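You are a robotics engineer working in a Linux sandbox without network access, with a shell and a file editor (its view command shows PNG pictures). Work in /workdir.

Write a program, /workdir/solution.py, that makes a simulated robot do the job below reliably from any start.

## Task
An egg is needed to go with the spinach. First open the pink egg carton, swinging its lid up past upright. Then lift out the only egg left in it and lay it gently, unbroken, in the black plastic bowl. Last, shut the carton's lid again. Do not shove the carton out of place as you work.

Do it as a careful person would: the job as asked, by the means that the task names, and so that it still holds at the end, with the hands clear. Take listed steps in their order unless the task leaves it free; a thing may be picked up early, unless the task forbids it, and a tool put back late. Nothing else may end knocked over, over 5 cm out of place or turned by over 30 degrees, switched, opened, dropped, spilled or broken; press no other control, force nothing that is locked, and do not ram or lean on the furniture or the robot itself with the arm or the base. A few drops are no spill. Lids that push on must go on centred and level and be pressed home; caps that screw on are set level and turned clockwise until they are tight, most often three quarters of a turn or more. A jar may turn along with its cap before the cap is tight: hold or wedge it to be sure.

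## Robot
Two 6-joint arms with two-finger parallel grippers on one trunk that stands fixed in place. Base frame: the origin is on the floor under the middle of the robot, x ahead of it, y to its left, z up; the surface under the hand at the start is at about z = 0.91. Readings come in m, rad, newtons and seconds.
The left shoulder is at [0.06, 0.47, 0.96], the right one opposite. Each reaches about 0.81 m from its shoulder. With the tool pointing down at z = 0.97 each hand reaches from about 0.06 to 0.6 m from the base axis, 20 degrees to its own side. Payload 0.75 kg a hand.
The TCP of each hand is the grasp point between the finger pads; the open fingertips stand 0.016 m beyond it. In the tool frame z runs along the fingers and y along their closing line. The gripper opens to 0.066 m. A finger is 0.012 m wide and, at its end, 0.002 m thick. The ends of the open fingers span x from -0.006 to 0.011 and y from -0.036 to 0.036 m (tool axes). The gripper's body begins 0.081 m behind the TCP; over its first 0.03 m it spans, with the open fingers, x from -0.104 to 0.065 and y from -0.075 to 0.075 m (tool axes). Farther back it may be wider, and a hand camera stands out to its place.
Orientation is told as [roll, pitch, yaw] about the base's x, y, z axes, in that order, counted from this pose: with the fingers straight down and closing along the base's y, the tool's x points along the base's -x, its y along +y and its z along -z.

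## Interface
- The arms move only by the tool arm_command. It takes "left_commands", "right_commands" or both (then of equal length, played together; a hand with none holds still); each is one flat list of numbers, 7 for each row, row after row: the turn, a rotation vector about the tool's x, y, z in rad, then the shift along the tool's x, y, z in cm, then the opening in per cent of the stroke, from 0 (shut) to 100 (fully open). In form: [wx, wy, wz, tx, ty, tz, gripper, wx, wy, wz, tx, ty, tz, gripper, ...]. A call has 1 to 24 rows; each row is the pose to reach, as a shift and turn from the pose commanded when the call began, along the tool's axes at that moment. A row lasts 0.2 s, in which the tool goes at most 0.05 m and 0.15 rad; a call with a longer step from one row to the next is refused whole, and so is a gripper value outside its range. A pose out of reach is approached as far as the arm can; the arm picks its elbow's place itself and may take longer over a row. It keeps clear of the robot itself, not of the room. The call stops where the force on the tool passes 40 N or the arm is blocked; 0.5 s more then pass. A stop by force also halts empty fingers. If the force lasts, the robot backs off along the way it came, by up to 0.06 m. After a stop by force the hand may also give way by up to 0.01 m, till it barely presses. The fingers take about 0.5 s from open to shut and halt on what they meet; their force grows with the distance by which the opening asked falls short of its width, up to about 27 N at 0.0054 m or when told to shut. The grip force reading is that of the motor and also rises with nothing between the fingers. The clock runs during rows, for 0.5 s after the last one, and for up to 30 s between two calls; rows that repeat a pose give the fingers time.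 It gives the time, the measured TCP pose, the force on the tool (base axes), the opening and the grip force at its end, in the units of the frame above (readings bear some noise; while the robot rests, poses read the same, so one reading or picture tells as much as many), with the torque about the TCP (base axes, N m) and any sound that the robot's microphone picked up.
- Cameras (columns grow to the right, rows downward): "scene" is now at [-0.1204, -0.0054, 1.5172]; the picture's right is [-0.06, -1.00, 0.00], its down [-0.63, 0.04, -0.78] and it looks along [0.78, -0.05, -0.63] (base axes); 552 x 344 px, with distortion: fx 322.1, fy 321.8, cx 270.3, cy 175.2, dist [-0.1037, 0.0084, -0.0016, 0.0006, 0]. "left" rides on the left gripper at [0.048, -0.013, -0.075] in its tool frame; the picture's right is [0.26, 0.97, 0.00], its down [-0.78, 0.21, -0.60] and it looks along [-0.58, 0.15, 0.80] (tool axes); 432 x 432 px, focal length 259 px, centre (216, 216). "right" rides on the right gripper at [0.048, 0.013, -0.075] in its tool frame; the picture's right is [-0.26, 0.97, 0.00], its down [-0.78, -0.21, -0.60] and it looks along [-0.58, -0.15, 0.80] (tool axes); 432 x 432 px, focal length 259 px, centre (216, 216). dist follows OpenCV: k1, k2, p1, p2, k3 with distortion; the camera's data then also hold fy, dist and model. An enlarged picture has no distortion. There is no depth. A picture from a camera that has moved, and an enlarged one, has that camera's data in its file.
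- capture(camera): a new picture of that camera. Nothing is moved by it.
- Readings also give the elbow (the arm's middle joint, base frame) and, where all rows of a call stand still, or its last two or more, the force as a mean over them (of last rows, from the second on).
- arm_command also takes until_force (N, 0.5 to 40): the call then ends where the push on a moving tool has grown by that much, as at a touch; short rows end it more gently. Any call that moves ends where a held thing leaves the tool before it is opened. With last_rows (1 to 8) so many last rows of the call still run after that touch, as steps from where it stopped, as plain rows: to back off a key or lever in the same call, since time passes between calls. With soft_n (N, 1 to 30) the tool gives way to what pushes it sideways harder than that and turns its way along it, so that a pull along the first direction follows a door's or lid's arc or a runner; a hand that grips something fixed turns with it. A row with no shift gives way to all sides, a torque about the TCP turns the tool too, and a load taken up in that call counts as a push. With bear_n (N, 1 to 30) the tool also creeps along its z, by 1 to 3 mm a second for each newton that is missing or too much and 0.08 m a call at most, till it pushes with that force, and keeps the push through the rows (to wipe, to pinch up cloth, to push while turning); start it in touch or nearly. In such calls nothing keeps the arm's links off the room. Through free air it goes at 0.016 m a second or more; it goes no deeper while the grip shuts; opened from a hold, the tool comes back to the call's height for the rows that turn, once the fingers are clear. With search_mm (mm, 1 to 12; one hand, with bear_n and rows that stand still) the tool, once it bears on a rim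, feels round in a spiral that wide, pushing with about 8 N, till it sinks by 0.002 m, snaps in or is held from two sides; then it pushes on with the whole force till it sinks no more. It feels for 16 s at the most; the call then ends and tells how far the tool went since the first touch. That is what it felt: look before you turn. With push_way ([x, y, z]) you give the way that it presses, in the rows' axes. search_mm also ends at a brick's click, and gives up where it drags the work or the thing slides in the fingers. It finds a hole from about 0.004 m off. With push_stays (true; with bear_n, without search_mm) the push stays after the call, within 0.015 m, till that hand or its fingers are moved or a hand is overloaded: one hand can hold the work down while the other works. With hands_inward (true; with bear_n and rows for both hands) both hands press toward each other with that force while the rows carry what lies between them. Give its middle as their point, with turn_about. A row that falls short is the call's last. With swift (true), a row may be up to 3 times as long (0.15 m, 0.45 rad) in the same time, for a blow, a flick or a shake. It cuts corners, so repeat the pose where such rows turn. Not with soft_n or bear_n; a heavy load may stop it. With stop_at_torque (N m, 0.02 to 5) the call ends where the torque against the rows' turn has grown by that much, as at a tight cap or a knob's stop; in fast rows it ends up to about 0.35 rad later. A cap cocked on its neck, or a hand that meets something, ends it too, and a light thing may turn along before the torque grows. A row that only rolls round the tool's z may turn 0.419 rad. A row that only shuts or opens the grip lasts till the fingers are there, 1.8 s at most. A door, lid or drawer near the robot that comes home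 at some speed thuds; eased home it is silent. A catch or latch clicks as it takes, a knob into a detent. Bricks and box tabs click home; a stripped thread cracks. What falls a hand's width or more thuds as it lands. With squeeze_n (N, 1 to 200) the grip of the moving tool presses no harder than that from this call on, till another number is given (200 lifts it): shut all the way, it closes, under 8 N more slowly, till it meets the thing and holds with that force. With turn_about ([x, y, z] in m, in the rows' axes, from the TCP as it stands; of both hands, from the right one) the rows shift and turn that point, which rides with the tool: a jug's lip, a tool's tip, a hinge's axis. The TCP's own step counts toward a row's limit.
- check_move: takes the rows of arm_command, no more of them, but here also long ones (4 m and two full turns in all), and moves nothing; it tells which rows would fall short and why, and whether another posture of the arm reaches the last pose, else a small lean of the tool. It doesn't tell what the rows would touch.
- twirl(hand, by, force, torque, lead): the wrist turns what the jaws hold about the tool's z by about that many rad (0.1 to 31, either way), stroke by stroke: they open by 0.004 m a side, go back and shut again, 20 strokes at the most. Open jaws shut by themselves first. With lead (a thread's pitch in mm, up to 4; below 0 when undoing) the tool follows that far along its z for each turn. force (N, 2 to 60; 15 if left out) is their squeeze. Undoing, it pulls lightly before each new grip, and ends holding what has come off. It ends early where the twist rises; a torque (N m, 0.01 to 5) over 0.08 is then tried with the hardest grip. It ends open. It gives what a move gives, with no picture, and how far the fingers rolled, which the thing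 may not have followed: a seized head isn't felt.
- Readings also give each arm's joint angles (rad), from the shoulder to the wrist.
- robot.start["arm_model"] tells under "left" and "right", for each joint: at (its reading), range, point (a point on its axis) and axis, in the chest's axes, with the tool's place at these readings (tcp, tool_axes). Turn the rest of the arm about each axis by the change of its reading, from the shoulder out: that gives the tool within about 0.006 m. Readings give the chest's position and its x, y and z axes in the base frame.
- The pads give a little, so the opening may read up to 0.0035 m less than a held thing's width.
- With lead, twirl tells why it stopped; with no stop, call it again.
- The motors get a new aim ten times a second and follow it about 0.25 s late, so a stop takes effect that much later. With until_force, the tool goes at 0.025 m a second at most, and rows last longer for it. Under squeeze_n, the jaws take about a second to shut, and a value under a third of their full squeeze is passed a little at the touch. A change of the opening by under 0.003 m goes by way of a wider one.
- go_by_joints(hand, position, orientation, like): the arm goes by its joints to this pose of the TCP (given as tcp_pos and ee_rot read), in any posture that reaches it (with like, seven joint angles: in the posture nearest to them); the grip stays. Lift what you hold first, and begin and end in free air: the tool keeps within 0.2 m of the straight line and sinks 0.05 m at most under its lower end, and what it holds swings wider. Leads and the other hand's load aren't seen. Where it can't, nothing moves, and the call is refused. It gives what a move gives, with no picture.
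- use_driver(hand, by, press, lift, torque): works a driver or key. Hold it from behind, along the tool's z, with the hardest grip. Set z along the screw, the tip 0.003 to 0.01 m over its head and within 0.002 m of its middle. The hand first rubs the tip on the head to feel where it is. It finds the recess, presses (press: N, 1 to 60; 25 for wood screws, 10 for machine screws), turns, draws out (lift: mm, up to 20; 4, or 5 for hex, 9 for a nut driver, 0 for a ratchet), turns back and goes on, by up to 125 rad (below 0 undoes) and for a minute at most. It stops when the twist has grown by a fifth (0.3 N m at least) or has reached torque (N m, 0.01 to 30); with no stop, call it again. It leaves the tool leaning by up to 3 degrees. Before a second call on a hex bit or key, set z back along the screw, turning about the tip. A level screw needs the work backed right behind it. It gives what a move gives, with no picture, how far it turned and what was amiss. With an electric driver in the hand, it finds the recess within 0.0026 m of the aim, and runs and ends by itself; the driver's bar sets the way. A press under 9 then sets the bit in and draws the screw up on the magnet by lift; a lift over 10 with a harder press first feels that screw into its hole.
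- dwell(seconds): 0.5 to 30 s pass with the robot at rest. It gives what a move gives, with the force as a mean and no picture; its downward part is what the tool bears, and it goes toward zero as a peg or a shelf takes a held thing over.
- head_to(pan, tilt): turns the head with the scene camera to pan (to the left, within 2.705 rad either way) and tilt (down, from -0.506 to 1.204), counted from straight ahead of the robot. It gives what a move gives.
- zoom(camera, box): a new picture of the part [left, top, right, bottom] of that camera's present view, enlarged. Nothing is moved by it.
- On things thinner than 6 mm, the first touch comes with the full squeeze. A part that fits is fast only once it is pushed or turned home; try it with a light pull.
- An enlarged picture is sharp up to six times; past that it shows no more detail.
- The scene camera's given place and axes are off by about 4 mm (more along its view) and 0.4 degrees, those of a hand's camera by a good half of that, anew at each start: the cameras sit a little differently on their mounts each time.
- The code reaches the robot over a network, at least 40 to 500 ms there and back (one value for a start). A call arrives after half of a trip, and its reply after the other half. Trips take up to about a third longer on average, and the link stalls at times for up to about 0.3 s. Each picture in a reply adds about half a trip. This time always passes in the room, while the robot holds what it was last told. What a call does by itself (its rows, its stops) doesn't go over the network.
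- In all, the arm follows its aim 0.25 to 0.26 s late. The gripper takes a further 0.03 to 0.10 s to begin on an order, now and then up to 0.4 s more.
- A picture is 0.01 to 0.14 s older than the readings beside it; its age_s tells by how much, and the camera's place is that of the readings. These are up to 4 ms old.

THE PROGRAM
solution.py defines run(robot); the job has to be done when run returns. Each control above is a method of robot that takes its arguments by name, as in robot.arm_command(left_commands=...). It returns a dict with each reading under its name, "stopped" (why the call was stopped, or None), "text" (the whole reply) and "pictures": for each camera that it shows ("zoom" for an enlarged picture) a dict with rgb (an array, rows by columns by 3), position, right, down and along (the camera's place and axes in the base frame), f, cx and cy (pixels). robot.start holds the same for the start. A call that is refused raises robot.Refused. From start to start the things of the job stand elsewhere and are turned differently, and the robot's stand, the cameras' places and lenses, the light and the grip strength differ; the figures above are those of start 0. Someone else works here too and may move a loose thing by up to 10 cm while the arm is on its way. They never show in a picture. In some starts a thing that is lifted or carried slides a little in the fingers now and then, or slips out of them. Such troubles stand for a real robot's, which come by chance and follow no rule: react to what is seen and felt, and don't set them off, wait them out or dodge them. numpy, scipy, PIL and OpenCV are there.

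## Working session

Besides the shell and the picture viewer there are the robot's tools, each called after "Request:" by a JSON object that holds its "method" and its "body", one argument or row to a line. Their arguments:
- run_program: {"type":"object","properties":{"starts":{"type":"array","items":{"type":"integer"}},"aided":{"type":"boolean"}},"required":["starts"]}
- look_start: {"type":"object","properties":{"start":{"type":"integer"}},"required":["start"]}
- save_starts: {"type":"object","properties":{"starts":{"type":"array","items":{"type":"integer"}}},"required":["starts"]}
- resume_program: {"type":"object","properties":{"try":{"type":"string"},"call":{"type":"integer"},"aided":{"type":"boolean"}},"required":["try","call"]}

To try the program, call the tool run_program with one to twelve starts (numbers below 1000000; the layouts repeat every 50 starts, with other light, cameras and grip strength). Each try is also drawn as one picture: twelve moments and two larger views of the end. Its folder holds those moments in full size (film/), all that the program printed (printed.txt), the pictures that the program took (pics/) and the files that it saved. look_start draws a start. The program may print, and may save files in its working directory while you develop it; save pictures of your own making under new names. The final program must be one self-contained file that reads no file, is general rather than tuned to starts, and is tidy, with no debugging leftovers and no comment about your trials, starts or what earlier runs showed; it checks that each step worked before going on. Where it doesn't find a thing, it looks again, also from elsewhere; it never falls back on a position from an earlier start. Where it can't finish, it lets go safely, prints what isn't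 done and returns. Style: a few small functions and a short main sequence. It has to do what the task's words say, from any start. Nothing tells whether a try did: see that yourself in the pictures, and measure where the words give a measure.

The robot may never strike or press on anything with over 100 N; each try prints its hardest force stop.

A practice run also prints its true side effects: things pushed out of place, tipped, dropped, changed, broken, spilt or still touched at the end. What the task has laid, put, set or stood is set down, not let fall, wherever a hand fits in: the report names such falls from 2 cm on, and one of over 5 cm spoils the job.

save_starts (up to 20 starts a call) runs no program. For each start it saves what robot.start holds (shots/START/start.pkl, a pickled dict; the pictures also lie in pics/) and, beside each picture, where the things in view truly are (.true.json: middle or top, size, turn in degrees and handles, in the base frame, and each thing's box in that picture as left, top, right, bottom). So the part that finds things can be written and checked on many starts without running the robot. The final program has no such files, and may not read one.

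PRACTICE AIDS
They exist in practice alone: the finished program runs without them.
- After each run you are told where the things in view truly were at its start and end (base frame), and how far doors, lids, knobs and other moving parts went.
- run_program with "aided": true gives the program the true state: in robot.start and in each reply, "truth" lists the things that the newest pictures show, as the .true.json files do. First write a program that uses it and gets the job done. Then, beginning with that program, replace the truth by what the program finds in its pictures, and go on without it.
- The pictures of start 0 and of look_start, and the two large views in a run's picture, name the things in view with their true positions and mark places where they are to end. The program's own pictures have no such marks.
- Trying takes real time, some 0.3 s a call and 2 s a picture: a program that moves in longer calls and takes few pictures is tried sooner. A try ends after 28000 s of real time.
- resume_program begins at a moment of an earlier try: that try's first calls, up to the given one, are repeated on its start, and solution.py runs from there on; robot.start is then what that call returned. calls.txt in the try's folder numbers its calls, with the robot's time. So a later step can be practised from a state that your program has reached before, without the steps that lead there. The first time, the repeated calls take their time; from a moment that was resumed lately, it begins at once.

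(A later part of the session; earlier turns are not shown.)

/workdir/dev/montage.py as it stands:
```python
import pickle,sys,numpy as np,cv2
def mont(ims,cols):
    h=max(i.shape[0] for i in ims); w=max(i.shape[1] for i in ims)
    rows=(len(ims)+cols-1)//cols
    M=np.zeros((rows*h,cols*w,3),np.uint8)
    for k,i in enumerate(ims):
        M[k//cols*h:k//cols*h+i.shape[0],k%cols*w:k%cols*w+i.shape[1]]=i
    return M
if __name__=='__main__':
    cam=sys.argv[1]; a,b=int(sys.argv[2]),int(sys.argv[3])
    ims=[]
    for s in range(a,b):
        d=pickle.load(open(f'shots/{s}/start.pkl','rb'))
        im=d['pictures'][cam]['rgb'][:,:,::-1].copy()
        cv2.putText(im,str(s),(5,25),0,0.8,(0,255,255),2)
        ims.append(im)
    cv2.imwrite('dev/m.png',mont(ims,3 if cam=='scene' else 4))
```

```bash
cd /workdir && cat src/c_vis.py dev/devhooks.py dev/e5.py dev/sl.py
```

```text
# ---------------------------------------------------------------- pictures

class View:
    """A picture with its camera; `at` is the camera's pose (x right, y down, z along)."""

    def __init__(self, picture):
        self.rgb = picture["rgb"].astype(np.float32)
        self.size = self.rgb.shape[:2]
        self.at = pose(picture["position"], Rotation.from_matrix(
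            np.transpose([picture[key] for key in ("right", "down", "along")])).as_matrix())
        self.focal = np.array([picture["f"], picture.get("fy", picture["f"])])
        self.centre = np.array([picture["cx"], picture["cy"]])
        self.dist = np.array(picture.get("dist", np.zeros(5)), float)
        self.hidden = np.zeros(self.size, bool)
        r, g, b = np.moveaxis(self.rgb, 2, 0)
        rose = np.minimum(r, b) - g
        self.maps = {
            "pink": gaussian_filter(rose, 0.7) / (gaussian_filter(np.maximum(r, b), 0.7) + 25),
            "rose": gaussian_filter(rose, 0.5) / 200,
            "light": gaussian_filter(self.rgb.mean(2), 0.5) / 500}

    def depth(self, points):
        return (points - self.at[:3, 3]) @ self.at[:3, 2]

    def project(self, points):
        local = (np.atleast_2d(points) - self.at[:3, 3]) @ self.at[:3, :3]
        flat = local[:, :2] / np.maximum(local[:, 2:], 0.005)
        r2 = np.minimum(np.sum(flat ** 2, 1, keepdims=True), 2)
        return flat * (1 + self.dist[0] * r2 + self.dist[1] * r2 ** 2) * self.focal + self.centre

    def on_level(self, pixels, z):
        """Where the rays through pixels meet the level plane at height z."""
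        flat = bent = (np.atleast_2d(pixels) - self.centre) / self.focal
        for _ in range(6):
            r2 = np.sum(flat ** 2, 1, keepdims=True)
            flat = bent / (1 + self.dist[0] * r2 + self.dist[1] * r2 ** 2)
        rays = np.c_[flat, np.ones(len(flat))] @ self.at[:3, :3].T
        return self.at[:3, 3] + rays * ((z - self.at[2, 3]) / np.minimum(rays[:, 2:], -1e-3))

    def cover(self, solids, grow=0, pad=0):
        """Mask of the convex solids."""
        mask = np.zeros(np.add(self.size, 2 * pad), np.uint8)
        for points in solids:
            if self.depth(points).min() > 0.005:
                corners = np.round((self.project(points) + pad - 0.5) * 8).astype(np.int32)
                cv2.fillConvexPoly(mask, cv2.convexHull(corners), 1, shift=3)
        return cv2.dilate(mask, disc(grow)) > 0

    def sample(self, image, pixels):
        return map_coordinates(image, [pixels[..., 1] - 0.5, pixels[..., 0] - 0.5], order=1, mode="nearest")

    def shows(self, pixels):
        x, y = np.clip(pixels.astype(int), 0, np.subtract(self.size[::-1], 1)).T
        return (np.minimum(x, y) > 2) & (x < self.size[1] - 3) & (y < self.size[0] - 3) & ~self.hidden[y, x]


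def disc(radius):
    return cv2.getStructuringElement(cv2.MORPH_ELLIPSE, (2 * radius + 1,) * 2)


def outline(view, solids, marks):
    """Points along the solids' joint outline and round the flat marks that face the camera.

    Gives each point as a weighting of the model's corners, its normal in the picture
    (from the bright side to the dark) and the name of the map in which its edge shows.
    """
    parts = [(points, None) for points in solids] + marks
    pixels, covered = view.project(corners_of((solids, marks))), view.cover(solids)
    ends, shares, normals, kinds, first = [], [], [], [], 0
    for points, kind in parts:
        loop, first = first + np.arange(len(points)), first + len(points)
        if kind is None:
            loop = loop[cv2.convexHull(pixels[loop].astype(np.float32), returnPoints=False)[:, 0]]
        else:
            face, sight = np.cross(points[1] - points[0], points[2] - points[1]), view.at[:3, 3] - points[0]
            if face @ sight < 0.25 * norm(face) * norm(sight):
                continue
        if view.depth(points).min() < 0.005:
            continue
        side = pixels[np.roll(loop, -1)] - pixels[loop]
        length = norm(side, axis=1) + 1e-9
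        run = np.r_[0, np.cumsum(length)]
        along = np.arange(0, run[-1], 2.0 if kind else 4.0)
        k = np.searchsorted(run, along, "right") - 1
        share = (along - run[k]) / length[k]
        spot, normal = pixels[loop[k]] + side[k] * share[:, None], side[k, ::-1] * [1, -1] / length[k, None]
        normal *= np.sign(np.sum(normal * (spot - pixels[loop].mean(0)), 1))[:, None]
        keep = view.shows(spot)
        if kind is None:
            keep &= view.sample(covered.astype(np.uint8), spot + 2 * normal) == 0
        else:
            keep &= np.abs(share - 0.5) < 0.35
        ends += list(np.c_[loop[k], np.roll(loop, -1)[k]][keep])
        shares += list(share[keep])
        normals += list(normal[keep] * (-1 if kind else 1))
        kinds += [kind] * keep.sum()
    blend = np.zeros((len(ends), len(pixels)))
    for row, (i, j), share in zip(blend, ends, shares):
        row[i], row[j] = 1 - share, share
    return blend, np.reshape(normals, (-1, 2)), np.array(kinds, object)


def corners_of(model):
    return np.vstack(model[0] + [points for points, _ in model[1]])


def nearest_edges(view, spots, normals, kinds, rim, reach):
    """How far along its normal each spot's edge lies, and how strong that is."""
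    steps = np.arange(-reach - 1, reach + 1.01, 0.5)
    probes = spots[:, None] + steps[:, None] * normals[:, None]
    values = np.zeros(probes.shape[:2])
    for kind in set(kinds):
        values[kinds == kind] = view.sample(view.maps[kind or rim], probes[kinds == kind])
    drop, steps = values[:, :-4] - values[:, 4:], steps[2:-2]
    peak = np.argmax(drop * (1 - 0.3 * (steps / reach) ** 2), 1)
    strength = drop[np.arange(len(drop)), peak]
    weight = np.clip(drop - 0.6 * strength[:, None], 0, None) * (np.abs(steps - steps[peak, None]) <= 2)
    return weight @ steps / (weight.sum(1) + 1e-9), strength


def fit(view, model, start, spread, rims, reaches, faint=0.02):
    """Fit model(x) -> (solids, marks) to the picture's edges; x is held to start by its spread.

    Gives x, its covariance, and the share of the outline that lies on an edge.
    """
    x, prior = np.array(start, float), np.diag(1 / np.square(spread))
    for reach in reaches:
        shape = model(x)
        blend, normals, kinds = outline(view, *shape)
        if len(blend) < 12:
            return x, np.linalg.inv(prior), 0.0
        spots = view.project(blend @ corners_of(shape))
        miss, strength = nearest_edges(view, spots, normals, kinds, rims[reach <= 2], reach)
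        J = np.transpose([np.sum((view.project(blend @ corners_of(model(x + d))) - spots) * normals, 1) / 1e-4
                          for d in 1e-4 * np.eye(len(x))])
        weight = 0.15 * (strength > faint) / (1 + (miss / max(0.8, reach / 3)) ** 2)
        information = J.T * weight @ J + prior
        x += np.linalg.solve(information, J.T @ (weight * miss) - prior @ (x - start))
    return x, np.linalg.inv(information), np.mean((strength > faint) & (np.abs(miss) < 1.2))


# ---------------------------------------------------------------- the hand's camera

# A finger's corners in tool axes, y counted outward from the jaw's gap.
FINGER = np.array([[8.2, 0, 16.6], [-1.8, 0, 16.7], [1.7, 2, -1.2], [-27, 6.9, -55], [19, 7.1, -42],
                   [11, 6.8, -48], [-17.8, 7, -58], [9.1, 3.7, 12], [16.7, 19.3, -25],
                   [25, 32, -58], [-29, 32, -58]]) / 1000
FINGER_EDGES = np.array([[0, 1], [1, 3], [0, 4], [2, 5], [2, 6], [7, 8]])


def fingers(gap):
    return [(FINGER + [0, gap / 2, 0]) * [1, side, 1] for side in (-1, 1)]


def nominal_mount(arm):
    along, right = np.array([-0.577, 0.153 * arm.sign, 0.802]), np.array([0.256 * arm.sign, 0.967, 0])
    axes = Rotation.from_matrix(np.transpose([right, np.cross(along, right), along])).as_matrix()
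    return pose([0.048, -0.013 * arm.sign, -0.075], axes)


def find_mount(arm, views):
    """Where the camera truly sits on the tool, from the open fingers' edges in its pictures."""
    view = views[0]
    kept, view.at = view.at, nominal_mount(arm)
    ends = np.vstack([finger[FINGER_EDGES] for finger in fingers(STROKE)])
    share = np.linspace(0.08, 0.92, 14)[:, None, None]
    points = (ends[:, 0] * (1 - share) + ends[:, 1] * share).reshape(-1, 3)
    course = view.project(points + 0.01 * np.tile(ends[:, 1] - ends[:, 0], (len(share), 1))) - view.project(points)
    normals = course[:, ::-1] * [1, -1] / norm(course, axis=1)[:, None]
    offset = np.zeros(3)
    for span, blur in ((0.007, 2.0), (0.001, 0.8)):
        spots = view.project(points - offset)
        J = np.transpose([np.sum((view.project(points - offset - d) - spots) * normals, 1) / 1e-4
                          for d in 1e-4 * np.eye(3)])
        probes = spots[:, None] + np.arange(-40.5, 40.6, 0.5)[:, None] * normals[:, None]
        tones = np.array([[v.sample(np.sqrt(gaussian_filter(v.rgb[..., c], 0.7) + 8), probes)
                           for c in range(3)] for v in views])
        edge = gaussian_filter(np.minimum(norm(tones[..., 2:] - tones[..., :-2], axis=1), blur ** -1 * 2).mean(0), (0, blur))
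        trials = np.array(list(itertools.product(np.linspace(-span, span, 23), repeat=3)))
        where = np.clip(np.round((trials @ J.T + 40) * 2).astype(int), 0, 160)
        offset = offset + trials[edge[np.arange(len(points)), where].mean(1).argmax()]
    view.at = kept
    return shifted(nominal_mount(arm), offset)


def hand_view(arm):
    """A picture from the hand, its camera placed by the arm's true pose and its fingers hidden."""
    arm.take(arm.robot.dwell(seconds=0.5))
    view = View(arm.robot.capture(camera=arm.side)["pictures"][arm.side])
    if arm.mount is None:
        arm.mount = find_mount(arm, [view, View(arm.robot.start["pictures"][arm.side])])
    view.at = arm.true() @ arm.mount
    view.hidden = view.cover([place(arm.true(), finger) for finger in fingers(arm.gap)], grow=6)
    return view


def best_swing(view, solids, score, limit):
    """The turn about the camera, up to `limit` about each axis, that lays the solids on the best score."""
    pad = 80
    inside = view.cover(solids, pad=pad)
    edging = view.cover(solids, grow=8, pad=pad) & (cv2.erode(inside.astype(np.uint8), disc(8)) == 0)
    rows, columns = (index[::max(1, edging.sum() // 700)] for index in np.nonzero(edging))
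    rays = np.c_[(np.c_[columns, rows] + 0.5 - pad - view.centre) / view.focal, np.ones(len(rows))]
    score, best = np.pad(score * ~view.hidden, 1), np.zeros(3)
    for span in (limit, limit / 5):
        trials = best + np.array(list(itertools.product(np.linspace(-span, span, 13), repeat=3)))
        turned = rays @ spin(trials).transpose(0, 2, 1)
        pixels = np.clip(turned[..., :2] / turned[..., 2:] * view.focal + view.centre + 1, 0, np.add(view.size[::-1], 1))
        best = trials[np.argmax(score[pixels[..., 1].astype(int), pixels[..., 0].astype(int)]
                                @ np.where(inside[rows, columns], 1, -1))]
    return view.at[:3, :3] @ best


# ---------------------------------------------------------------- the carton

HINGE = np.array([0.053, 0.0, 0.040])     # in the carton's frame: x to the back, z up from the table
LID_DEPTH, HALF_LENGTH, CELL = 0.106, 0.148, 0.048
AJAR = deg(6.8)                           # the lid at rest on its flap


def rounded(front, back, half, z, radius=0.011):
    angles = (np.arange(4)[:, None] + np.linspace(0, 1, 4)).ravel() * np.pi / 2
    x = np.repeat([back - radius, front + radius, front + radius, back - radius], 4)
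    y = np.repeat([half - radius, half - radius, radius - half, radius - half], 4)
    return np.c_[x + radius * np.cos(angles), y + radius * np.sin(angles), np.full(16, z)]


def lathe(profile, sides=16):
    """A solid of revolution about z from (radius, height) pairs."""
    angles = np.arange(sides) * 2 * np.pi / sides
    return np.vstack([np.c_[r * np.cos(angles), r * np.sin(angles), np.full(sides, z)] for r, z in profile])


CELLS = np.array([[(i - 0.5) * CELL, (j - 2.5) * CELL, 0] for i in range(2) for j in range(6)])
CUP = lathe([(0.0120, 0), (0.0170, 0.005), (0.0213, 0.015), (0.0255, 0.028), (0.0245, 0.036)])
TRAY = [CUP + cell for cell in CELLS] + [
    np.vstack([rounded(-0.053, 0.053, HALF_LENGTH, z, 0.006) for z in (0.036, 0.040)])]
LID = [np.vstack([rounded(-LID_DEPTH, 0, HALF_LENGTH, z) for z in (0, 0.003)]),
       np.vstack([rounded(-0.102, -0.004, 0.144, 0.003), rounded(-0.0942, -0.0115, 0.137, 0.0293)])]
LID_MARKS = [(np.array([[-0.0818, -0.0513], [-0.0584, -0.0513], [-0.0584, 0.0563], [-0.0818, 0.0563]]) @ np.eye(2, 3)
              + 0.0293 * UP, "rose")] + [
    (np.array([[-0.0971, y + 0.0087, 0.0072], [-0.0971, y - 0.0087, 0.0072],
               [-0.0956, y - 0.0087, 0.0164], [-0.0956, y + 0.0087, 0.0164]]), "light") for y in (-CELL, CELL)]


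def lid_frame(carton, angle):
    return carton @ pose(HINGE, spin([0, angle, 0]))


def carton_model(carton, angle):
    lid = lid_frame(carton, angle)
    return ([place(carton, part) for part in TRAY] + [place(lid, part) for part in LID],
            [(place(lid, points), kind) for points, kind in LID_MARKS])


def pink_score(view):
    return np.clip((view.maps["pink"] - 0.04) / 0.04, -1, 1)


def sight_carton(arm, carton, angle):
    """Fit the carton in the hand's picture, and so learn where the hand truly is."""
    view, tool = hand_view(arm), arm.true()
    first = not arm.sightings
    swing = best_swing(view, carton_model(carton, angle)[0], pink_score(view), deg(9 if first else 3))
    start = np.r_[-swing, np.cross(-swing, tool[:3, 3] - view.at[:3, 3]), angle]

    def model(x):
        return carton_model(tool @ np.linalg.inv(nudged(tool, x)) @ carton, x[6])

    x, covariance, share = fit(view, model, start, [0.05] * 3 + [0.01] * 3 + [0.02], ("pink", "rose"),
                               [12, 8, 6, 4, 3, 2, 2, 2])
    debug(view, model(x), f"sight {arm.side} share {share:.2f} x {np.round(x[:3] * 57.3, 1)} {np.round(x[3:6] * 1000, 1)} lid {x[6] * 57.3:.1f} sd {np.round(np.sqrt(np.diag(covariance))[3:6] * 1000, 1)}")
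    if share > 0.5:
        arm.learn(nudged(tool, x), covariance[:6, :6])
    return share > 0.5


# ---- development hooks
import pickle as _pk
_LOG = []
def debug(view, shape, text):
    print('  [%d]' % len(_LOG), text)
    spots = np.zeros((0, 2))
    if shape is not None:
        blend, normals, kinds = outline(view, *shape)
        if len(blend): spots = view.project(blend @ corners_of(shape))
    _LOG.append(dict(rgb=view.rgb.astype(np.uint8), at=view.at, focal=view.focal, centre=view.centre, dist=view.dist, hidden=np.packbits(view.hidden), spots=spots, text=text))
def dump(extra=None): _pk.dump((_LOG, extra), open('log.pkl', 'wb'))
def truth(rep): return {t['name']: t for t in rep.get('truth', [])}
def tell(arm, tag=''):
    T = truth(arm.reply); g = lambda n, k: T.get(n, {}).get(k)
    print(tag, 't', arm.reply['t'], 'tool', arm.true()[:3, 3].round(4), 'q', arm.q.round(2), 'gap', arm.gap, 'F', arm.reply[arm.side + '_wrist_force'], '| lid', g('egg carton lid', 'now'), 'carton', g('egg carton', 'centre'), g('egg carton', 'yaw'), g('egg carton', 'tilt'), 'egg', g('egg', 'centre'), g('egg', 'tilt'), arm.reply.get('sound', ''))
def peek(robot, point, half=60, text='scene'):
    v = View(robot.start['pictures']['scene']); u, w = v.project(point)[0]
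    z = View(robot.zoom(camera='scene', box=[int(u - half), int(w - half * .62), int(u + half), int(w + half * .62)])['pictures']['zoom'])
    debug(z, None, text)
TIP = np.array([0.0032, 0, 0.0166])
def run(robot):
    try: main(robot)
    finally: dump()
def main(robot):
    arm = Arm(robot, 'right')
    c = truth(robot.start)['egg carton']['centre']; carton = pose([c[0], c[1], TABLE])
    arm.go(tool_at(place(carton, [0, 0, 0.05]), tool_axes(0, deg(35)), [0, 0, 0.18]))
    sight_carton(arm, carton, AJAR)
    R = tool_axes(deg(0), deg(68), deg(-90))
    low = TIP + [0, -np.sign(R[2, 1]) * STROKE / 2, 0]
    at = lambda x, z: tool_at(place(carton, [x, -0.09, z]), R, low)
    arm.go(at(-0.12, 0.10)); sight_carton(arm, carton, AJAR)
    arm.go(at(-0.075, 0.046), within=0.002); sight_carton(arm, carton, AJAR)
    for x in (-0.058, -0.047, -0.043, -0.039):
        arm.go(at(x, 0.046), within=0.0015, speed=0.006); tell(arm, x)
    sight_carton(arm, carton, AJAR)
    inlid = lambda a, r, h: tool_at(place(lid_frame(carton, deg(a)), [-r, -0.09, h]), R, low)
    for a, r, h in ((15, .097, 0), (30, .096, 0), (45, .088, .003), (60, .078, .014), (75, .075, .026), (90, .075, .026), (110, .075, .026)):
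        arm.go(inlid(a, r, h), speed=0.01); tell(arm, a)
    arm.go(inlid(110, .085, -.05)); arm.take(robot.dwell(seconds=3)); tell(arm, 'back')
    arm.go(tool_at(place(carton, [0, 0, 0.05]), tool_axes(0, deg(35)), [0, 0, 0.16])); tell(arm)
    debug(hand_view(arm), carton_model(carton, deg(110)), 'open')
    arm.go(tool_at(place(carton, [-.024, .024, 0.035]), tool_axes(0, deg(20)), [0, 0, 0.08])); tell(arm)
    debug(hand_view(arm), carton_model(carton, deg(110)), 'egg')
    arm.go(tool_at(place(carton, [-.024, .024, 0.035]), tool_axes(deg(60), deg(30)), [0, 0, 0.08])); tell(arm)
    debug(hand_view(arm), carton_model(carton, deg(110)), 'egg')
    arm.go(pose([0.3, -0.42, 1.15], tool_axes(0, 0)))
    peek(robot, place(carton, [0, 0, 0.07]), 85)
    peek(robot, place(carton, [0, 0.03, 0.03]), 46)
    R = tool_axes(deg(50), deg(70))
    far = np.array([0.0082, -STROKE / 2, 0.0166]); print(R.round(2))
    on = lambda a, h, R=R, y=-0.12, r=0.082: tool_at(place(lid_frame(carton, deg(a)), [-r, y, h]), R, far)
    T = on(110, .055)
    arm.go(T @ pose([0, 0, -.1])); tell(arm); debug(hand_view(arm), carton_model(carton, deg(110)), 'side')
    arm.go(T, within=.003); tell(arm); debug(hand_view(arm), carton_model(carton, deg(110)), 'fork')
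    for a in (110, 95, 80, 65, 50, 35, 20, 12, 8, 5, 2, 0, -2, -4):
        arm.go(on(a, .0295, tool_axes(deg(50), deg(np.interp(a, [0, 110], [50, 70])))), speed=0.01); tell(arm, a)
    arm.go(on(25, .03, tool_axes(deg(50), deg(50)))); arm.take(robot.dwell(seconds=2)); tell(arm)
    debug(hand_view(arm), carton_model(carton, deg(0)), 'end')
import sys,pickle,cv2,numpy as np,glob
sys.path.insert(0,'/workdir/dev')
from montage import mont
# sl.py run cols scale [index expr | text filter]
ims=[]; cols=int(sys.argv[2]); sc=float(sys.argv[3])
for run in sys.argv[1].split(','):
  for d in sorted(glob.glob('/workdir/runs/'+run+'*')):
    try: L,_=pickle.load(open(d+'/log.pkl','rb'))
    except Exception as e: print(d,e); continue
    a=sys.argv[4] if len(sys.argv)>4 else 'range(len(L))'
    idx=[k for k,l in enumerate(L) if any(w in l['text'] for w in a[1:].split('|'))] if a[0]=='/' else eval(a)
    if len(sys.argv)>5: idx=eval('idx'+sys.argv[5])
    for k in idx:
        if k>=len(L): continue
        im=cv2.resize(L[k]['rgb'][:,:,::-1],None,fx=sc,fy=sc,interpolation=cv2.INTER_CUBIC if sc>1 else cv2.INTER_AREA)
        for u in L[k]['spots']: cv2.circle(im,tuple((u*sc).astype(int)),1 if sc>1.2 else 0,(0,255,0),-1)
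        cv2.putText(im,f"{d.split('/')[-1]} {k} {L[k]['text'][:40]}",(4,14),0,0.45,(0,255,255),1); ims.append(im)
cv2.imwrite('/workdir/dev/m.png',mont(ims,cols))
```

```bash
cd /workdir && head -150 runs/007_start0/printed.txt | cut -c1-220
```

```text
  [0] sight right share 0.89 x [4.  1.6 1.6] [-11.4   6.1   0.5] lid 6.6 sd [1.4 1.3 1.6]
  [1] sight right share 0.87 x [-0.9  0.7  0.2] [-5.2 -0.  -2.1] lid 6.6 sd [1.1 1.1 2.2]
      miss [-0.4  0.7 -1. ] [-1. -1.  2. -1. -9. -2.] [ -2.  14. -12.  -7.  -0.   6.]
  [2] sight right share 0.73 x [-0.2  0.6 -0.3] [ 0.6 -0.2 -0.8] lid 6.8 sd [0.5 0.4 1.2]
      miss [-0.9  2.1 -0.3] [ 5.  2. -3.  5.  0.  3.] [ -8.  12.  -9. -10.  -6.   3.]
      miss [ 0.7  0.3 -0.3] [-1.  2. -3.  3. -2. -2.] [ -6.  -4.  11. -12.  -4.  -1.]
-0.058 t 21.9 tool [ 0.3896 -0.2565  0.9925] q [ 0.96 -0.06  2.35 -1.72  0.92  0.64] gap 0.0661 F [2.6, 9.0, 0.8] | lid 6.8 carton [0.45, -0.17, 0.93] -90.0 0 egg None None 
      miss [0.8 0.6 0.2] [ -1.   2.   0. -11.  -1.   4.] [ -5.  11. -12.  -1.  -5.  -4.]
-0.047 t 23.7 tool [ 0.4007 -0.2562  0.9931] q [ 0.93 -0.04  2.33 -1.75  0.89  0.64] gap 0.0661 F [-10.2, -9.9, 0.9] | lid 6.8 carton [0.45, -0.17, 0.93] -90.0 0 egg None None 
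      miss [-0.2  0.1 -2. ] [ 0.  4.  1.  1. -1.  2.] [ -5.   9. -13.   4.  -5.  -7.]
      miss [-0.2  0.5 -2. ] [ 0.  4. -1.  5. -3. -7.] [ -5. -16. -12.  -3.  -1.   0.]
      miss [ 1.2 -0.4  0.1] [-2.  4. -3. -1.  4.  4.] [ -4. -20.  -3.  -4.  -0.  -0.]
-0.043 t 27.6 tool [ 0.4052 -0.2572  0.9929] q [ 0.92 -0.03  2.32 -1.75  0.89  0.64] gap 0.0661 F [2.0, 2.5, -6.1] | lid 6.8 carton [0.45, -0.17, 0.93] -90.0 0 egg None None 
      miss [-0.4  1.3  2.5] [ 3. -5. -3.  5. -1. -1.] [ -6.  11.  -9. -10.  -5.  -3.]
      miss [-0.9  1.  -1.3] [ 3.  2.  3. -4. -1. -1.] [-9. 11.  6. -6. -1. -0.]
      miss [ 1.1 -2.7 -2.4] [-6.  4. -1. 12. -1. -8.] [-3. -2. -6. -7.  2.  8.]
      miss [-0.4  1.  -1.2] [ 3.  4. -1.  3.  1.  8.] [ -1. -16.   2. -10.   2.   0.]
      miss [0.2 1.6 0.2] [ 3.  4. -1. -8.  3.  6.] [ -4. -20.   7.  -2.  -3. -10.]
      miss [-0.7 -1.2 -1.4] [-1. -1.  6. -2. -2. -1.] [ -3. -19.   3.   7.  -3.  -9.]
      miss [ 0.2 -0.5  0.1] [ -1.  -1.  -4.  15.  -2. -16.] [-0. -6. -8. -8.  3.  8.]
-0.039 t 37.8 tool [ 0.4082 -0.2573  0.9929] q [ 0.91 -0.03  2.31 -1.74  0.87  0.62] gap 0.0661 F [-2.5, -3.5, -5.4] | lid 6.8 carton [0.45, -0.17, 0.93] -90.0 0 egg None None 
  [3] sight right share 0.79 x [-0.1 -0.2  0.1] [-0.3 -0.8 -1. ] lid 6.3 sd [0.3 0.4 0.8]
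15 t 41.7 tool [ 0.4061 -0.2571  1.0091] q [ 0.92 -0.07  2.28 -1.68  0.87  0.53] gap 0.0661 F [2.5, -1.3, -10.6] | lid 14.4 carton [0.45, -0.17, 0.93] -90.0 0 egg None None 
30 t 43.6 tool [ 0.4152 -0.2558  1.034 ] q [ 0.89 -0.11  2.22 -1.61  0.84  0.41] gap 0.0661 F [-2.2, 1.6, -11.5] | lid 29.7 carton [0.45, -0.17, 0.93] -90.0 0 egg None None 
45 t 45.5 tool [ 0.4398 -0.2555  1.0528] q [ 0.83 -0.09  2.13 -1.56  0.79  0.31] gap 0.0661 F [-10.4, -9.3, -3.0] | lid 43.7 carton [0.45, -0.17, 0.93] -90.0 0 egg None None 
60 t 47.4 tool [ 0.4735 -0.2566  1.0612] q [ 0.75 -0.03  2.03 -1.54  0.72  0.24] gap 0.0661 F [-12.1, -8.1, -3.0] | lid 55.4 carton [0.45, -0.17, 0.93] -90.0 0 egg None None 
75 t 49.3 tool [ 0.5052 -0.255   1.0645] q [ 0.69  0.04  1.93 -1.52  0.67  0.18] gap 0.0661 F [-13.0, -7.3, -1.5] | lid 73.7 carton [0.45, -0.17, 0.93] -90.0 0 egg None None 
90 t 51.2 tool [ 0.5258 -0.2566  1.0621] q [ 0.65  0.09  1.88 -1.52  0.63  0.16] gap 0.0661 F [-14.1, -7.8, -1.8] | lid 88.9 carton [0.451, -0.17, 0.93] -90.0 0 egg None None 
110 t 53.0 tool [ 0.5494 -0.2553  1.0472] q [ 0.61  0.17  1.82 -1.57  0.6   0.2 ] gap 0.0661 F [-13.8, -6.8, -1.6] | lid 108.7 carton [0.451, -0.17, 0.93] -90.0 0 egg None None 
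back t 59.0 tool [ 0.4818 -0.2585  1.0772] q [ 0.73 -0.03  1.97 -1.44  0.72  0.1 ] gap 0.0661 F [12.6, 8.3, -1.9] | lid 108.7 carton [0.451, -0.17, 0.93] -90.0 0 egg None None 
 t 64.5 tool [ 0.3571 -0.1681  1.0876] q [ 1.02  0.02  1.58 -0.59  1.3   1.11] gap 0.0661 F [1.1, -0.7, -9.4] | lid 108.7 carton [0.451, -0.17, 0.93] -90.0 0 egg None None 
  [4] open
 t 68.8 tool [ 0.3987 -0.1443  1.0205] q [ 0.87  0.26  1.4  -0.33  1.31  0.93] gap 0.0661 F [-12.9, -14.0, -7.7] | lid 108.7 carton [0.451, -0.17, 0.93] -90.0 0 egg [0.427, -0.147, 0.945] 2 
  [5] egg
 t 75.0 tool [ 0.4045 -0.1803  1.0059] q [ 0.6   0.08  1.75  0.23  0.93 -0.57] gap 0.0661 F [14.1, 11.8, 0.3] | lid 108.7 carton [0.451, -0.17, 0.93] -90.0 0 egg [0.427, -0.147, 0.945] 2 
  [6] egg
  [7] scene
  [8] scene
[[-0.22 -0.77  0.6 ]
 [-0.26  0.64  0.72]
 [-0.94  0.   -0.34]]
 t 89.9 tool [ 0.4875 -0.3489  1.055 ] q [-0.06 -0.02  2.08  1.46  0.92 -1.9 ] gap 0.0661 F [-12.9, 3.8, -1.9] | lid 108.7 carton [0.451, -0.17, 0.93] -90.0 0 egg [0.427, -0.147, 0.945] 2 
  [9] side
      miss [ 1.7 -0.4  0.9] [-4.  6. -9. -4.  9. 10.] [  6.   7.  -6.   9. -15. -14.]
 t 93.9 tool [ 0.5509 -0.279   1.0226] q [ 0.14  0.23  1.87  1.59  0.75 -1.96] gap 0.0661 F [-15.8, -4.7, 0.3] | lid 108.7 carton [0.451, -0.17, 0.93] -90.0 0 egg [0.427, -0.147, 0.945] 2 
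  [10] fork
110 t 97.7 tool [ 0.5266 -0.2794  1.0223] q [ 0.15  0.16  1.97  1.61  0.73 -1.97] gap 0.0661 F [16.9, 0.5, -4.0] | lid 105.7 carton [0.451, -0.17, 0.93] -90.0 0 egg [0.426, -0.146, 0.945] 2 
95 t 99.6 tool [ 0.5068 -0.2788  1.0371] q [ 0.17  0.06  2.    1.47  0.69 -1.83] gap 0.0661 F [17.3, 0.7, -1.8] | lid 90.3 carton [0.451, -0.17, 0.93] -90.0 0 egg [0.426, -0.146, 0.945] 3 
80 t 101.5 tool [ 0.4856 -0.2787  1.0458] q [ 0.18 -0.01  2.03  1.34  0.67 -1.69] gap 0.0661 F [16.2, 1.0, -2.0] | lid 74.6 carton [0.451, -0.17, 0.93] -90.0 0 egg [0.426, -0.146, 0.945] 3 
65 t 103.4 tool [ 0.4615 -0.2777  1.0465] q [ 0.21 -0.09  2.08  1.24  0.66 -1.59] gap 0.0661 F [15.9, 1.0, -0.5] | lid 59.1 carton [0.451, -0.17, 0.93] -90.0 0 egg [0.426, -0.146, 0.945] 3 
50 t 105.1 tool [ 0.4408 -0.2772  1.0436] q [ 0.24 -0.15  2.13  1.14  0.63 -1.49] gap 0.0661 F [16.8, 1.8, 0.4] | lid 46.4 carton [0.451, -0.17, 0.93] -90.0 0 egg [0.426, -0.146, 0.945] 3 
35 t 106.9 tool [ 0.42   -0.2761  1.0359] q [ 0.26 -0.2   2.18  1.05  0.62 -1.4 ] gap 0.0661 F [15.6, 2.1, 0.6] | lid 32.9 carton [0.451, -0.17, 0.93] -90.0 0 egg [0.426, -0.146, 0.945] 3 
20 t 108.6 tool [ 0.4042 -0.2767  1.0203] q [ 0.29 -0.22  2.24  0.99  0.59 -1.33] gap 0.0661 F [15.9, 1.9, 0.3] | lid 17.9 carton [0.451, -0.17, 0.93] -90.0 0 egg [0.426, -0.146, 0.945] 3 
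12 t 110.1 tool [ 0.3946 -0.276   1.0091] q [ 0.31 -0.23  2.26  0.95  0.58 -1.31] gap 0.0661 F [13.1, 1.8, -1.5] | lid 8.4 carton [0.451, -0.17, 0.93] -90.0 0 egg [0.426, -0.146, 0.945] 3 
8 t 111.5 tool [ 0.3964 -0.2744  1.0091] q [ 0.32 -0.23  2.26  0.96  0.56 -1.31] gap 0.0661 F [-1.6, -0.5, 5.0] | lid 8.3 carton [0.451, -0.17, 0.93] -90.0 0 egg [0.426, -0.146, 0.945] 3 
5 t 113.0 tool [ 0.391  -0.2755  0.9974] q [ 0.32 -0.22  2.28  0.96  0.56 -1.32] gap 0.0661 F [3.0, -1.0, 6.6] | lid -0.0 carton [0.451, -0.17, 0.93] -90.0 0 egg [0.426, -0.146, 0.945] 3 
2 t 114.5 tool [ 0.3919 -0.2746  0.9979] q [ 0.33 -0.22  2.28  0.92  0.55 -1.28] gap 0.0661 F [2.5, -2.3, -2.3] | lid -0.0 carton [0.451, -0.17, 0.93] -90.0 0 egg [0.426, -0.146, 0.945] 3 
0 t 116.0 tool [ 0.3892 -0.2728  0.9966] q [ 0.34 -0.22  2.29  0.93  0.54 -1.29] gap 0.0661 F [13.1, 2.2, 6.8] | lid -0.0 carton [0.45, -0.17, 0.93] -90.0 0 egg [0.426, -0.146, 0.945] 3 
-2 t 117.3 tool [ 0.3896 -0.2726  0.9964] q [ 0.34 -0.22  2.29  0.96  0.53 -1.32] gap 0.0661 F [3.1, 1.6, 10.6] | lid -0.0 carton [0.451, -0.17, 0.93] -90.0 0 egg [0.426, -0.146, 0.945] 3 
-4 t 118.5 tool [ 0.3917 -0.2758  0.9967] q [ 0.33 -0.22  2.3   0.98  0.53 -1.35] gap 0.0661 F [2.0, 1.4, 12.8] | lid -0.0 carton [0.451, -0.17, 0.93] -90.0 0 egg [0.426, -0.146, 0.945] 3 
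 t 123.1 tool [ 0.4112 -0.2754  1.0249] q [ 0.3  -0.2   2.15  0.8   0.64 -1.14] gap 0.0661 F [-12.2, -2.7, -3.0] | lid -0.0 carton [0.451, -0.17, 0.93] -90.0 0 egg [0.426, -0.146, 0.945] 3 
  [11] end
```

```bash
cd /workdir && python3 dev/sl.py 007 4 1 "range(4,12)" && python3 -c "
import cv2; print(cv2.imread('dev/m.png').shape)"; ls runs/007_start0 runs/007_start0/pics | head -50; cat shots/0/pics/*scene*.true.json | head -c 3500; ls shots/0 shots/0/pics
```

```text
(864, 2208, 3)
runs/007_start0:
calls.txt
film
film.png
log.pkl
pics
printed.txt
solution.py

runs/007_start0/pics:
000_left.json
000_left.png
000_right.json
000_right.png
000_scene.json
000_scene.png
003_right.json
003_right.png
008_right.json
008_right.png
012_right.json
012_right.png
031_right.json
031_right.png
047_right.json
047_right.png
051_right.json
051_right.png
055_right.json
055_right.png
057_zoom.json
057_zoom.png
059_zoom.json
059_zoom.png
064_right.json
064_right.png
068_right.json
068_right.png
090_right.json
090_right.png
{"time_s": 0.0, "things": [{"name": "egg carton lid", "centre": [0.453, -0.17, 0.979], "handles": [[0.4, -0.17, 0.966]], "moves": "turns", "axis": [0.0, 1.0, 0.0], "pivot": [0.503, -0.17, 0.95], "now": 6.8, "shut_open": [0.0, 165.0], "box": [262, 186, 385, 224]}, {"name": "black plastic bowl", "centre": [0.338, 0.123, 0.939], "size": [0.152, 0.148, 0.059], "yaw": -74.0, "tilt": 0, "foot_top_z": [0.91, 0.969], "box": [158, 218, 236, 283]}, {"name": "egg carton", "centre": [0.45, -0.17, 0.93], "size": [0.289, 0.099, 0.04], "yaw": -90.0, "tilt": 0, "foot_top_z": [0.91, 0.95], "box": [262, 208, 384, 233]}, {"name": "spinach leaf", "centre": [0.596, 0.322, 0.918], "size": [0.071, 0.037, 0.009], "yaw": -69.0, "tilt": 6, "foot_top_z": [0.91, 0.927], "box": [133, 185, 153, 195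]}, {"name": "salad tub lid", "centre": [0.675, 0.298, 0.999], "size": [0.3, 0.18, 0.008], "yaw": 11.0, "tilt": 0, "foot_top_z": [0.995, 1.003], "box": [112, 123, 183, 188]}]}shots/0:
pics
start.pkl

shots/0/pics:
000_left.json
000_left.png
000_left.true.json
000_right.json
000_right.png
000_right.true.json
000_scene.json
000_scene.png
000_scene.true.json
```

View /workdir/dev/m.png

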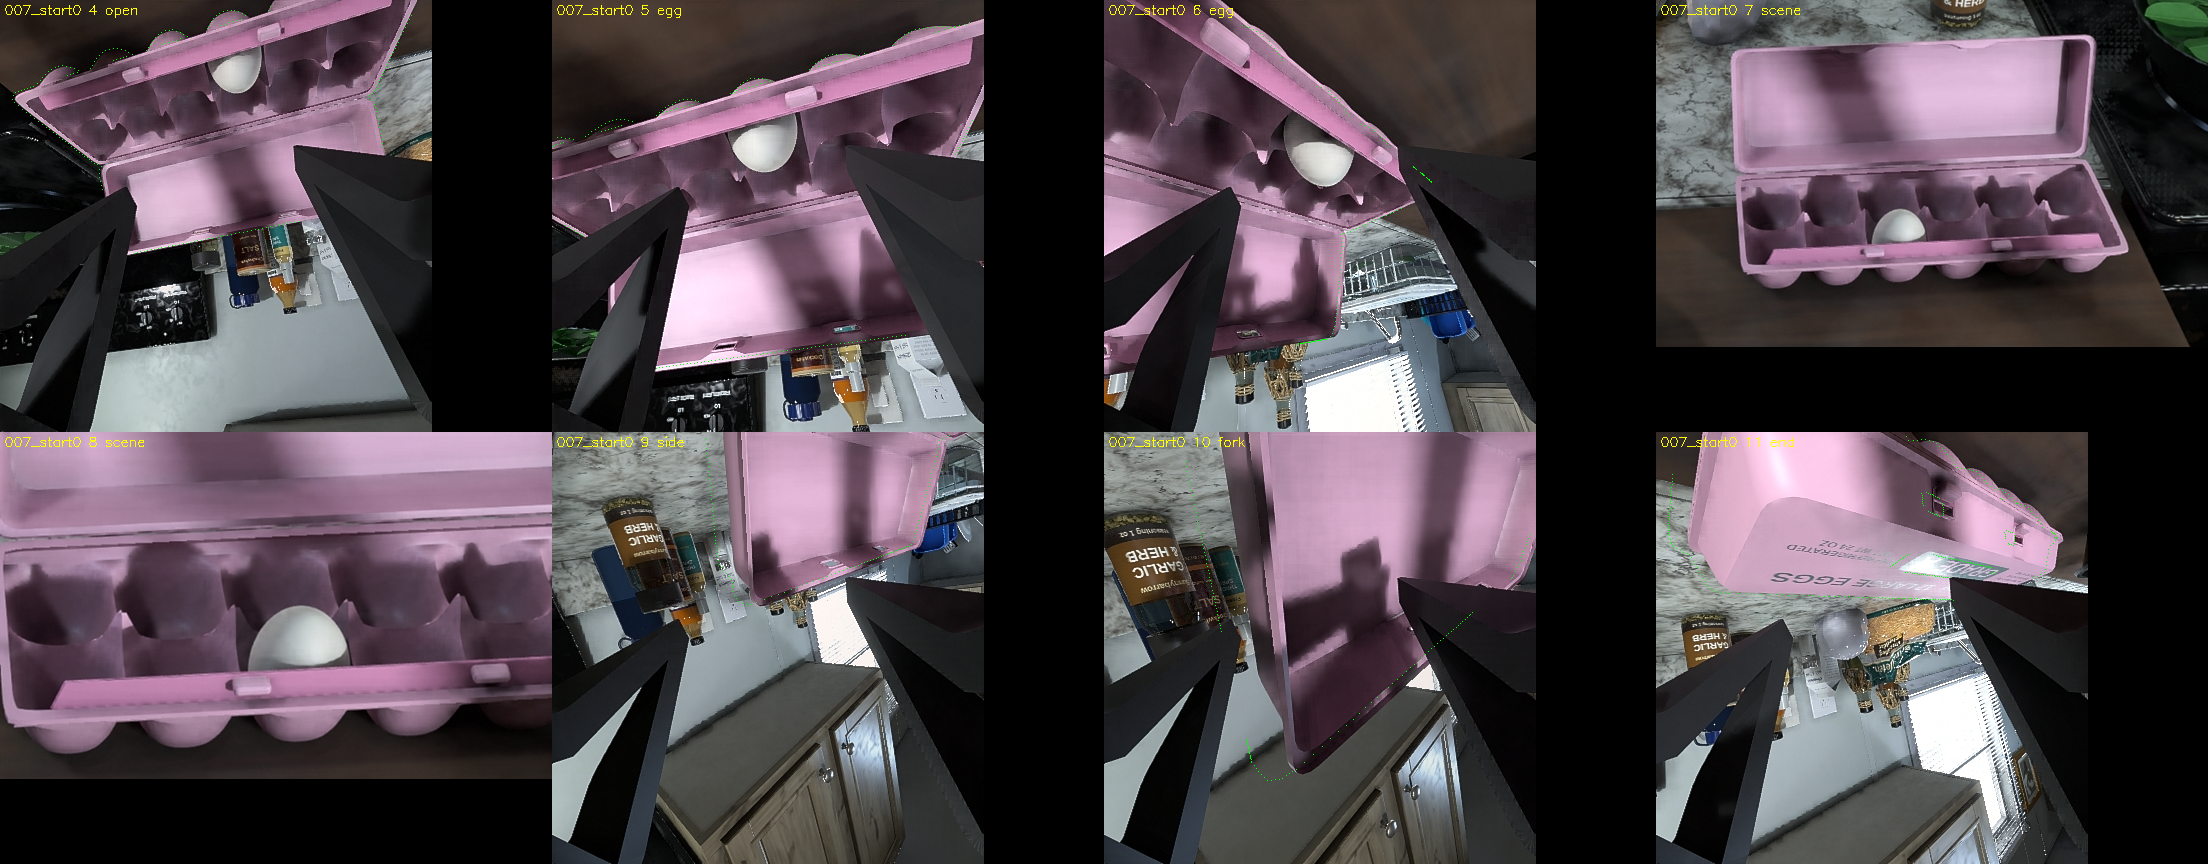

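```bash
cd /workdir && cat dev/mm.py dev/montage.py dev/offl.py; python3 - <<'E'
import cv2,sys
sys.path.insert(0,'dev')
from montage import mont
ims=[cv2.imread(f'shots/{s}/pics/000_scene.png') for s in range(20)]
for s,im in enumerate(ims): cv2.putText(im,str(s),(5,20),0,0.7,(0,255,255),2)
cv2.imwrite('dev/m.png',mont(ims,4))
E
```

```text
import sys,cv2,os
sys.path.insert(0,'/workdir/dev')
from montage import mont
# usage: mm.py cols scale files...
cols=int(sys.argv[1]); sc=float(sys.argv[2])
ims=[]
for f in sys.argv[3:]:
    im=cv2.imread(f); im=cv2.resize(im,None,fx=sc,fy=sc,interpolation=cv2.INTER_CUBIC if sc>1 else cv2.INTER_AREA)
    p=f.split('/'); lab=(p[1] if p[0]=='runs' else '')+' '+p[-1][:-4]
    cv2.putText(im,lab,(4,14),0,0.45,(0,255,255),1); ims.append(im)
cv2.imwrite('/workdir/dev/m.png',mont(ims,cols))
import pickle,sys,numpy as np,cv2
def mont(ims,cols):
    h=max(i.shape[0] for i in ims); w=max(i.shape[1] for i in ims)
    rows=(len(ims)+cols-1)//cols
    M=np.zeros((rows*h,cols*w,3),np.uint8)
    for k,i in enumerate(ims):
        M[k//cols*h:k//cols*h+i.shape[0],k%cols*w:k%cols*w+i.shape[1]]=i
    return M
if __name__=='__main__':
    cam=sys.argv[1]; a,b=int(sys.argv[2]),int(sys.argv[3])
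    ims=[]
    for s in range(a,b):
        d=pickle.load(open(f'shots/{s}/start.pkl','rb'))
        im=d['pictures'][cam]['rgb'][:,:,::-1].copy()
        cv2.putText(im,str(s),(5,25),0,0.8,(0,255,255),2)
        ims.append(im)
    cv2.imwrite('dev/m.png',mont(ims,3 if cam=='scene' else 4))
import sys,pickle,time; sys.path.insert(0,'/workdir')
from solution import *
class R: pass
for s in range(4):
    r=R(); r.start=pickle.load(open(f'shots/{s}/start.pkl','rb'))
    for h in ('right','left'):
        a=Arm(r,h); t=time.time(); m=find_mount(a,[View(r.start['pictures'][h])]); print(s,h,((m-nominal_mount(a))[:3,3]*1000).round(2),round(time.time()-t,2))
r.start=pickle.load(open(f'shots/0/start.pkl','rb')); a=Arm(r,'right'); carton=pose([.45,-.17,.91])
for roll in (90,-90):
    Rr = tool_axes(deg(0), deg(68), deg(roll)); low = TIP + [0, -np.sign(Rr[2, 1]) * STROKE / 2, 0]
    t=time.time(); P=a.line([tool_at(place(carton, [0, 0, 0.05]), tool_axes(0, deg(35)), [0, 0, 0.18]),tool_at(place(carton, [-.12, -0.09, .1]), Rr, low),tool_at(place(carton, [-.05, -0.09, .046]), Rr, low)])
    print(roll,Rr.round(2),time.time()-t); print(P and np.round(P[::3],2))
```

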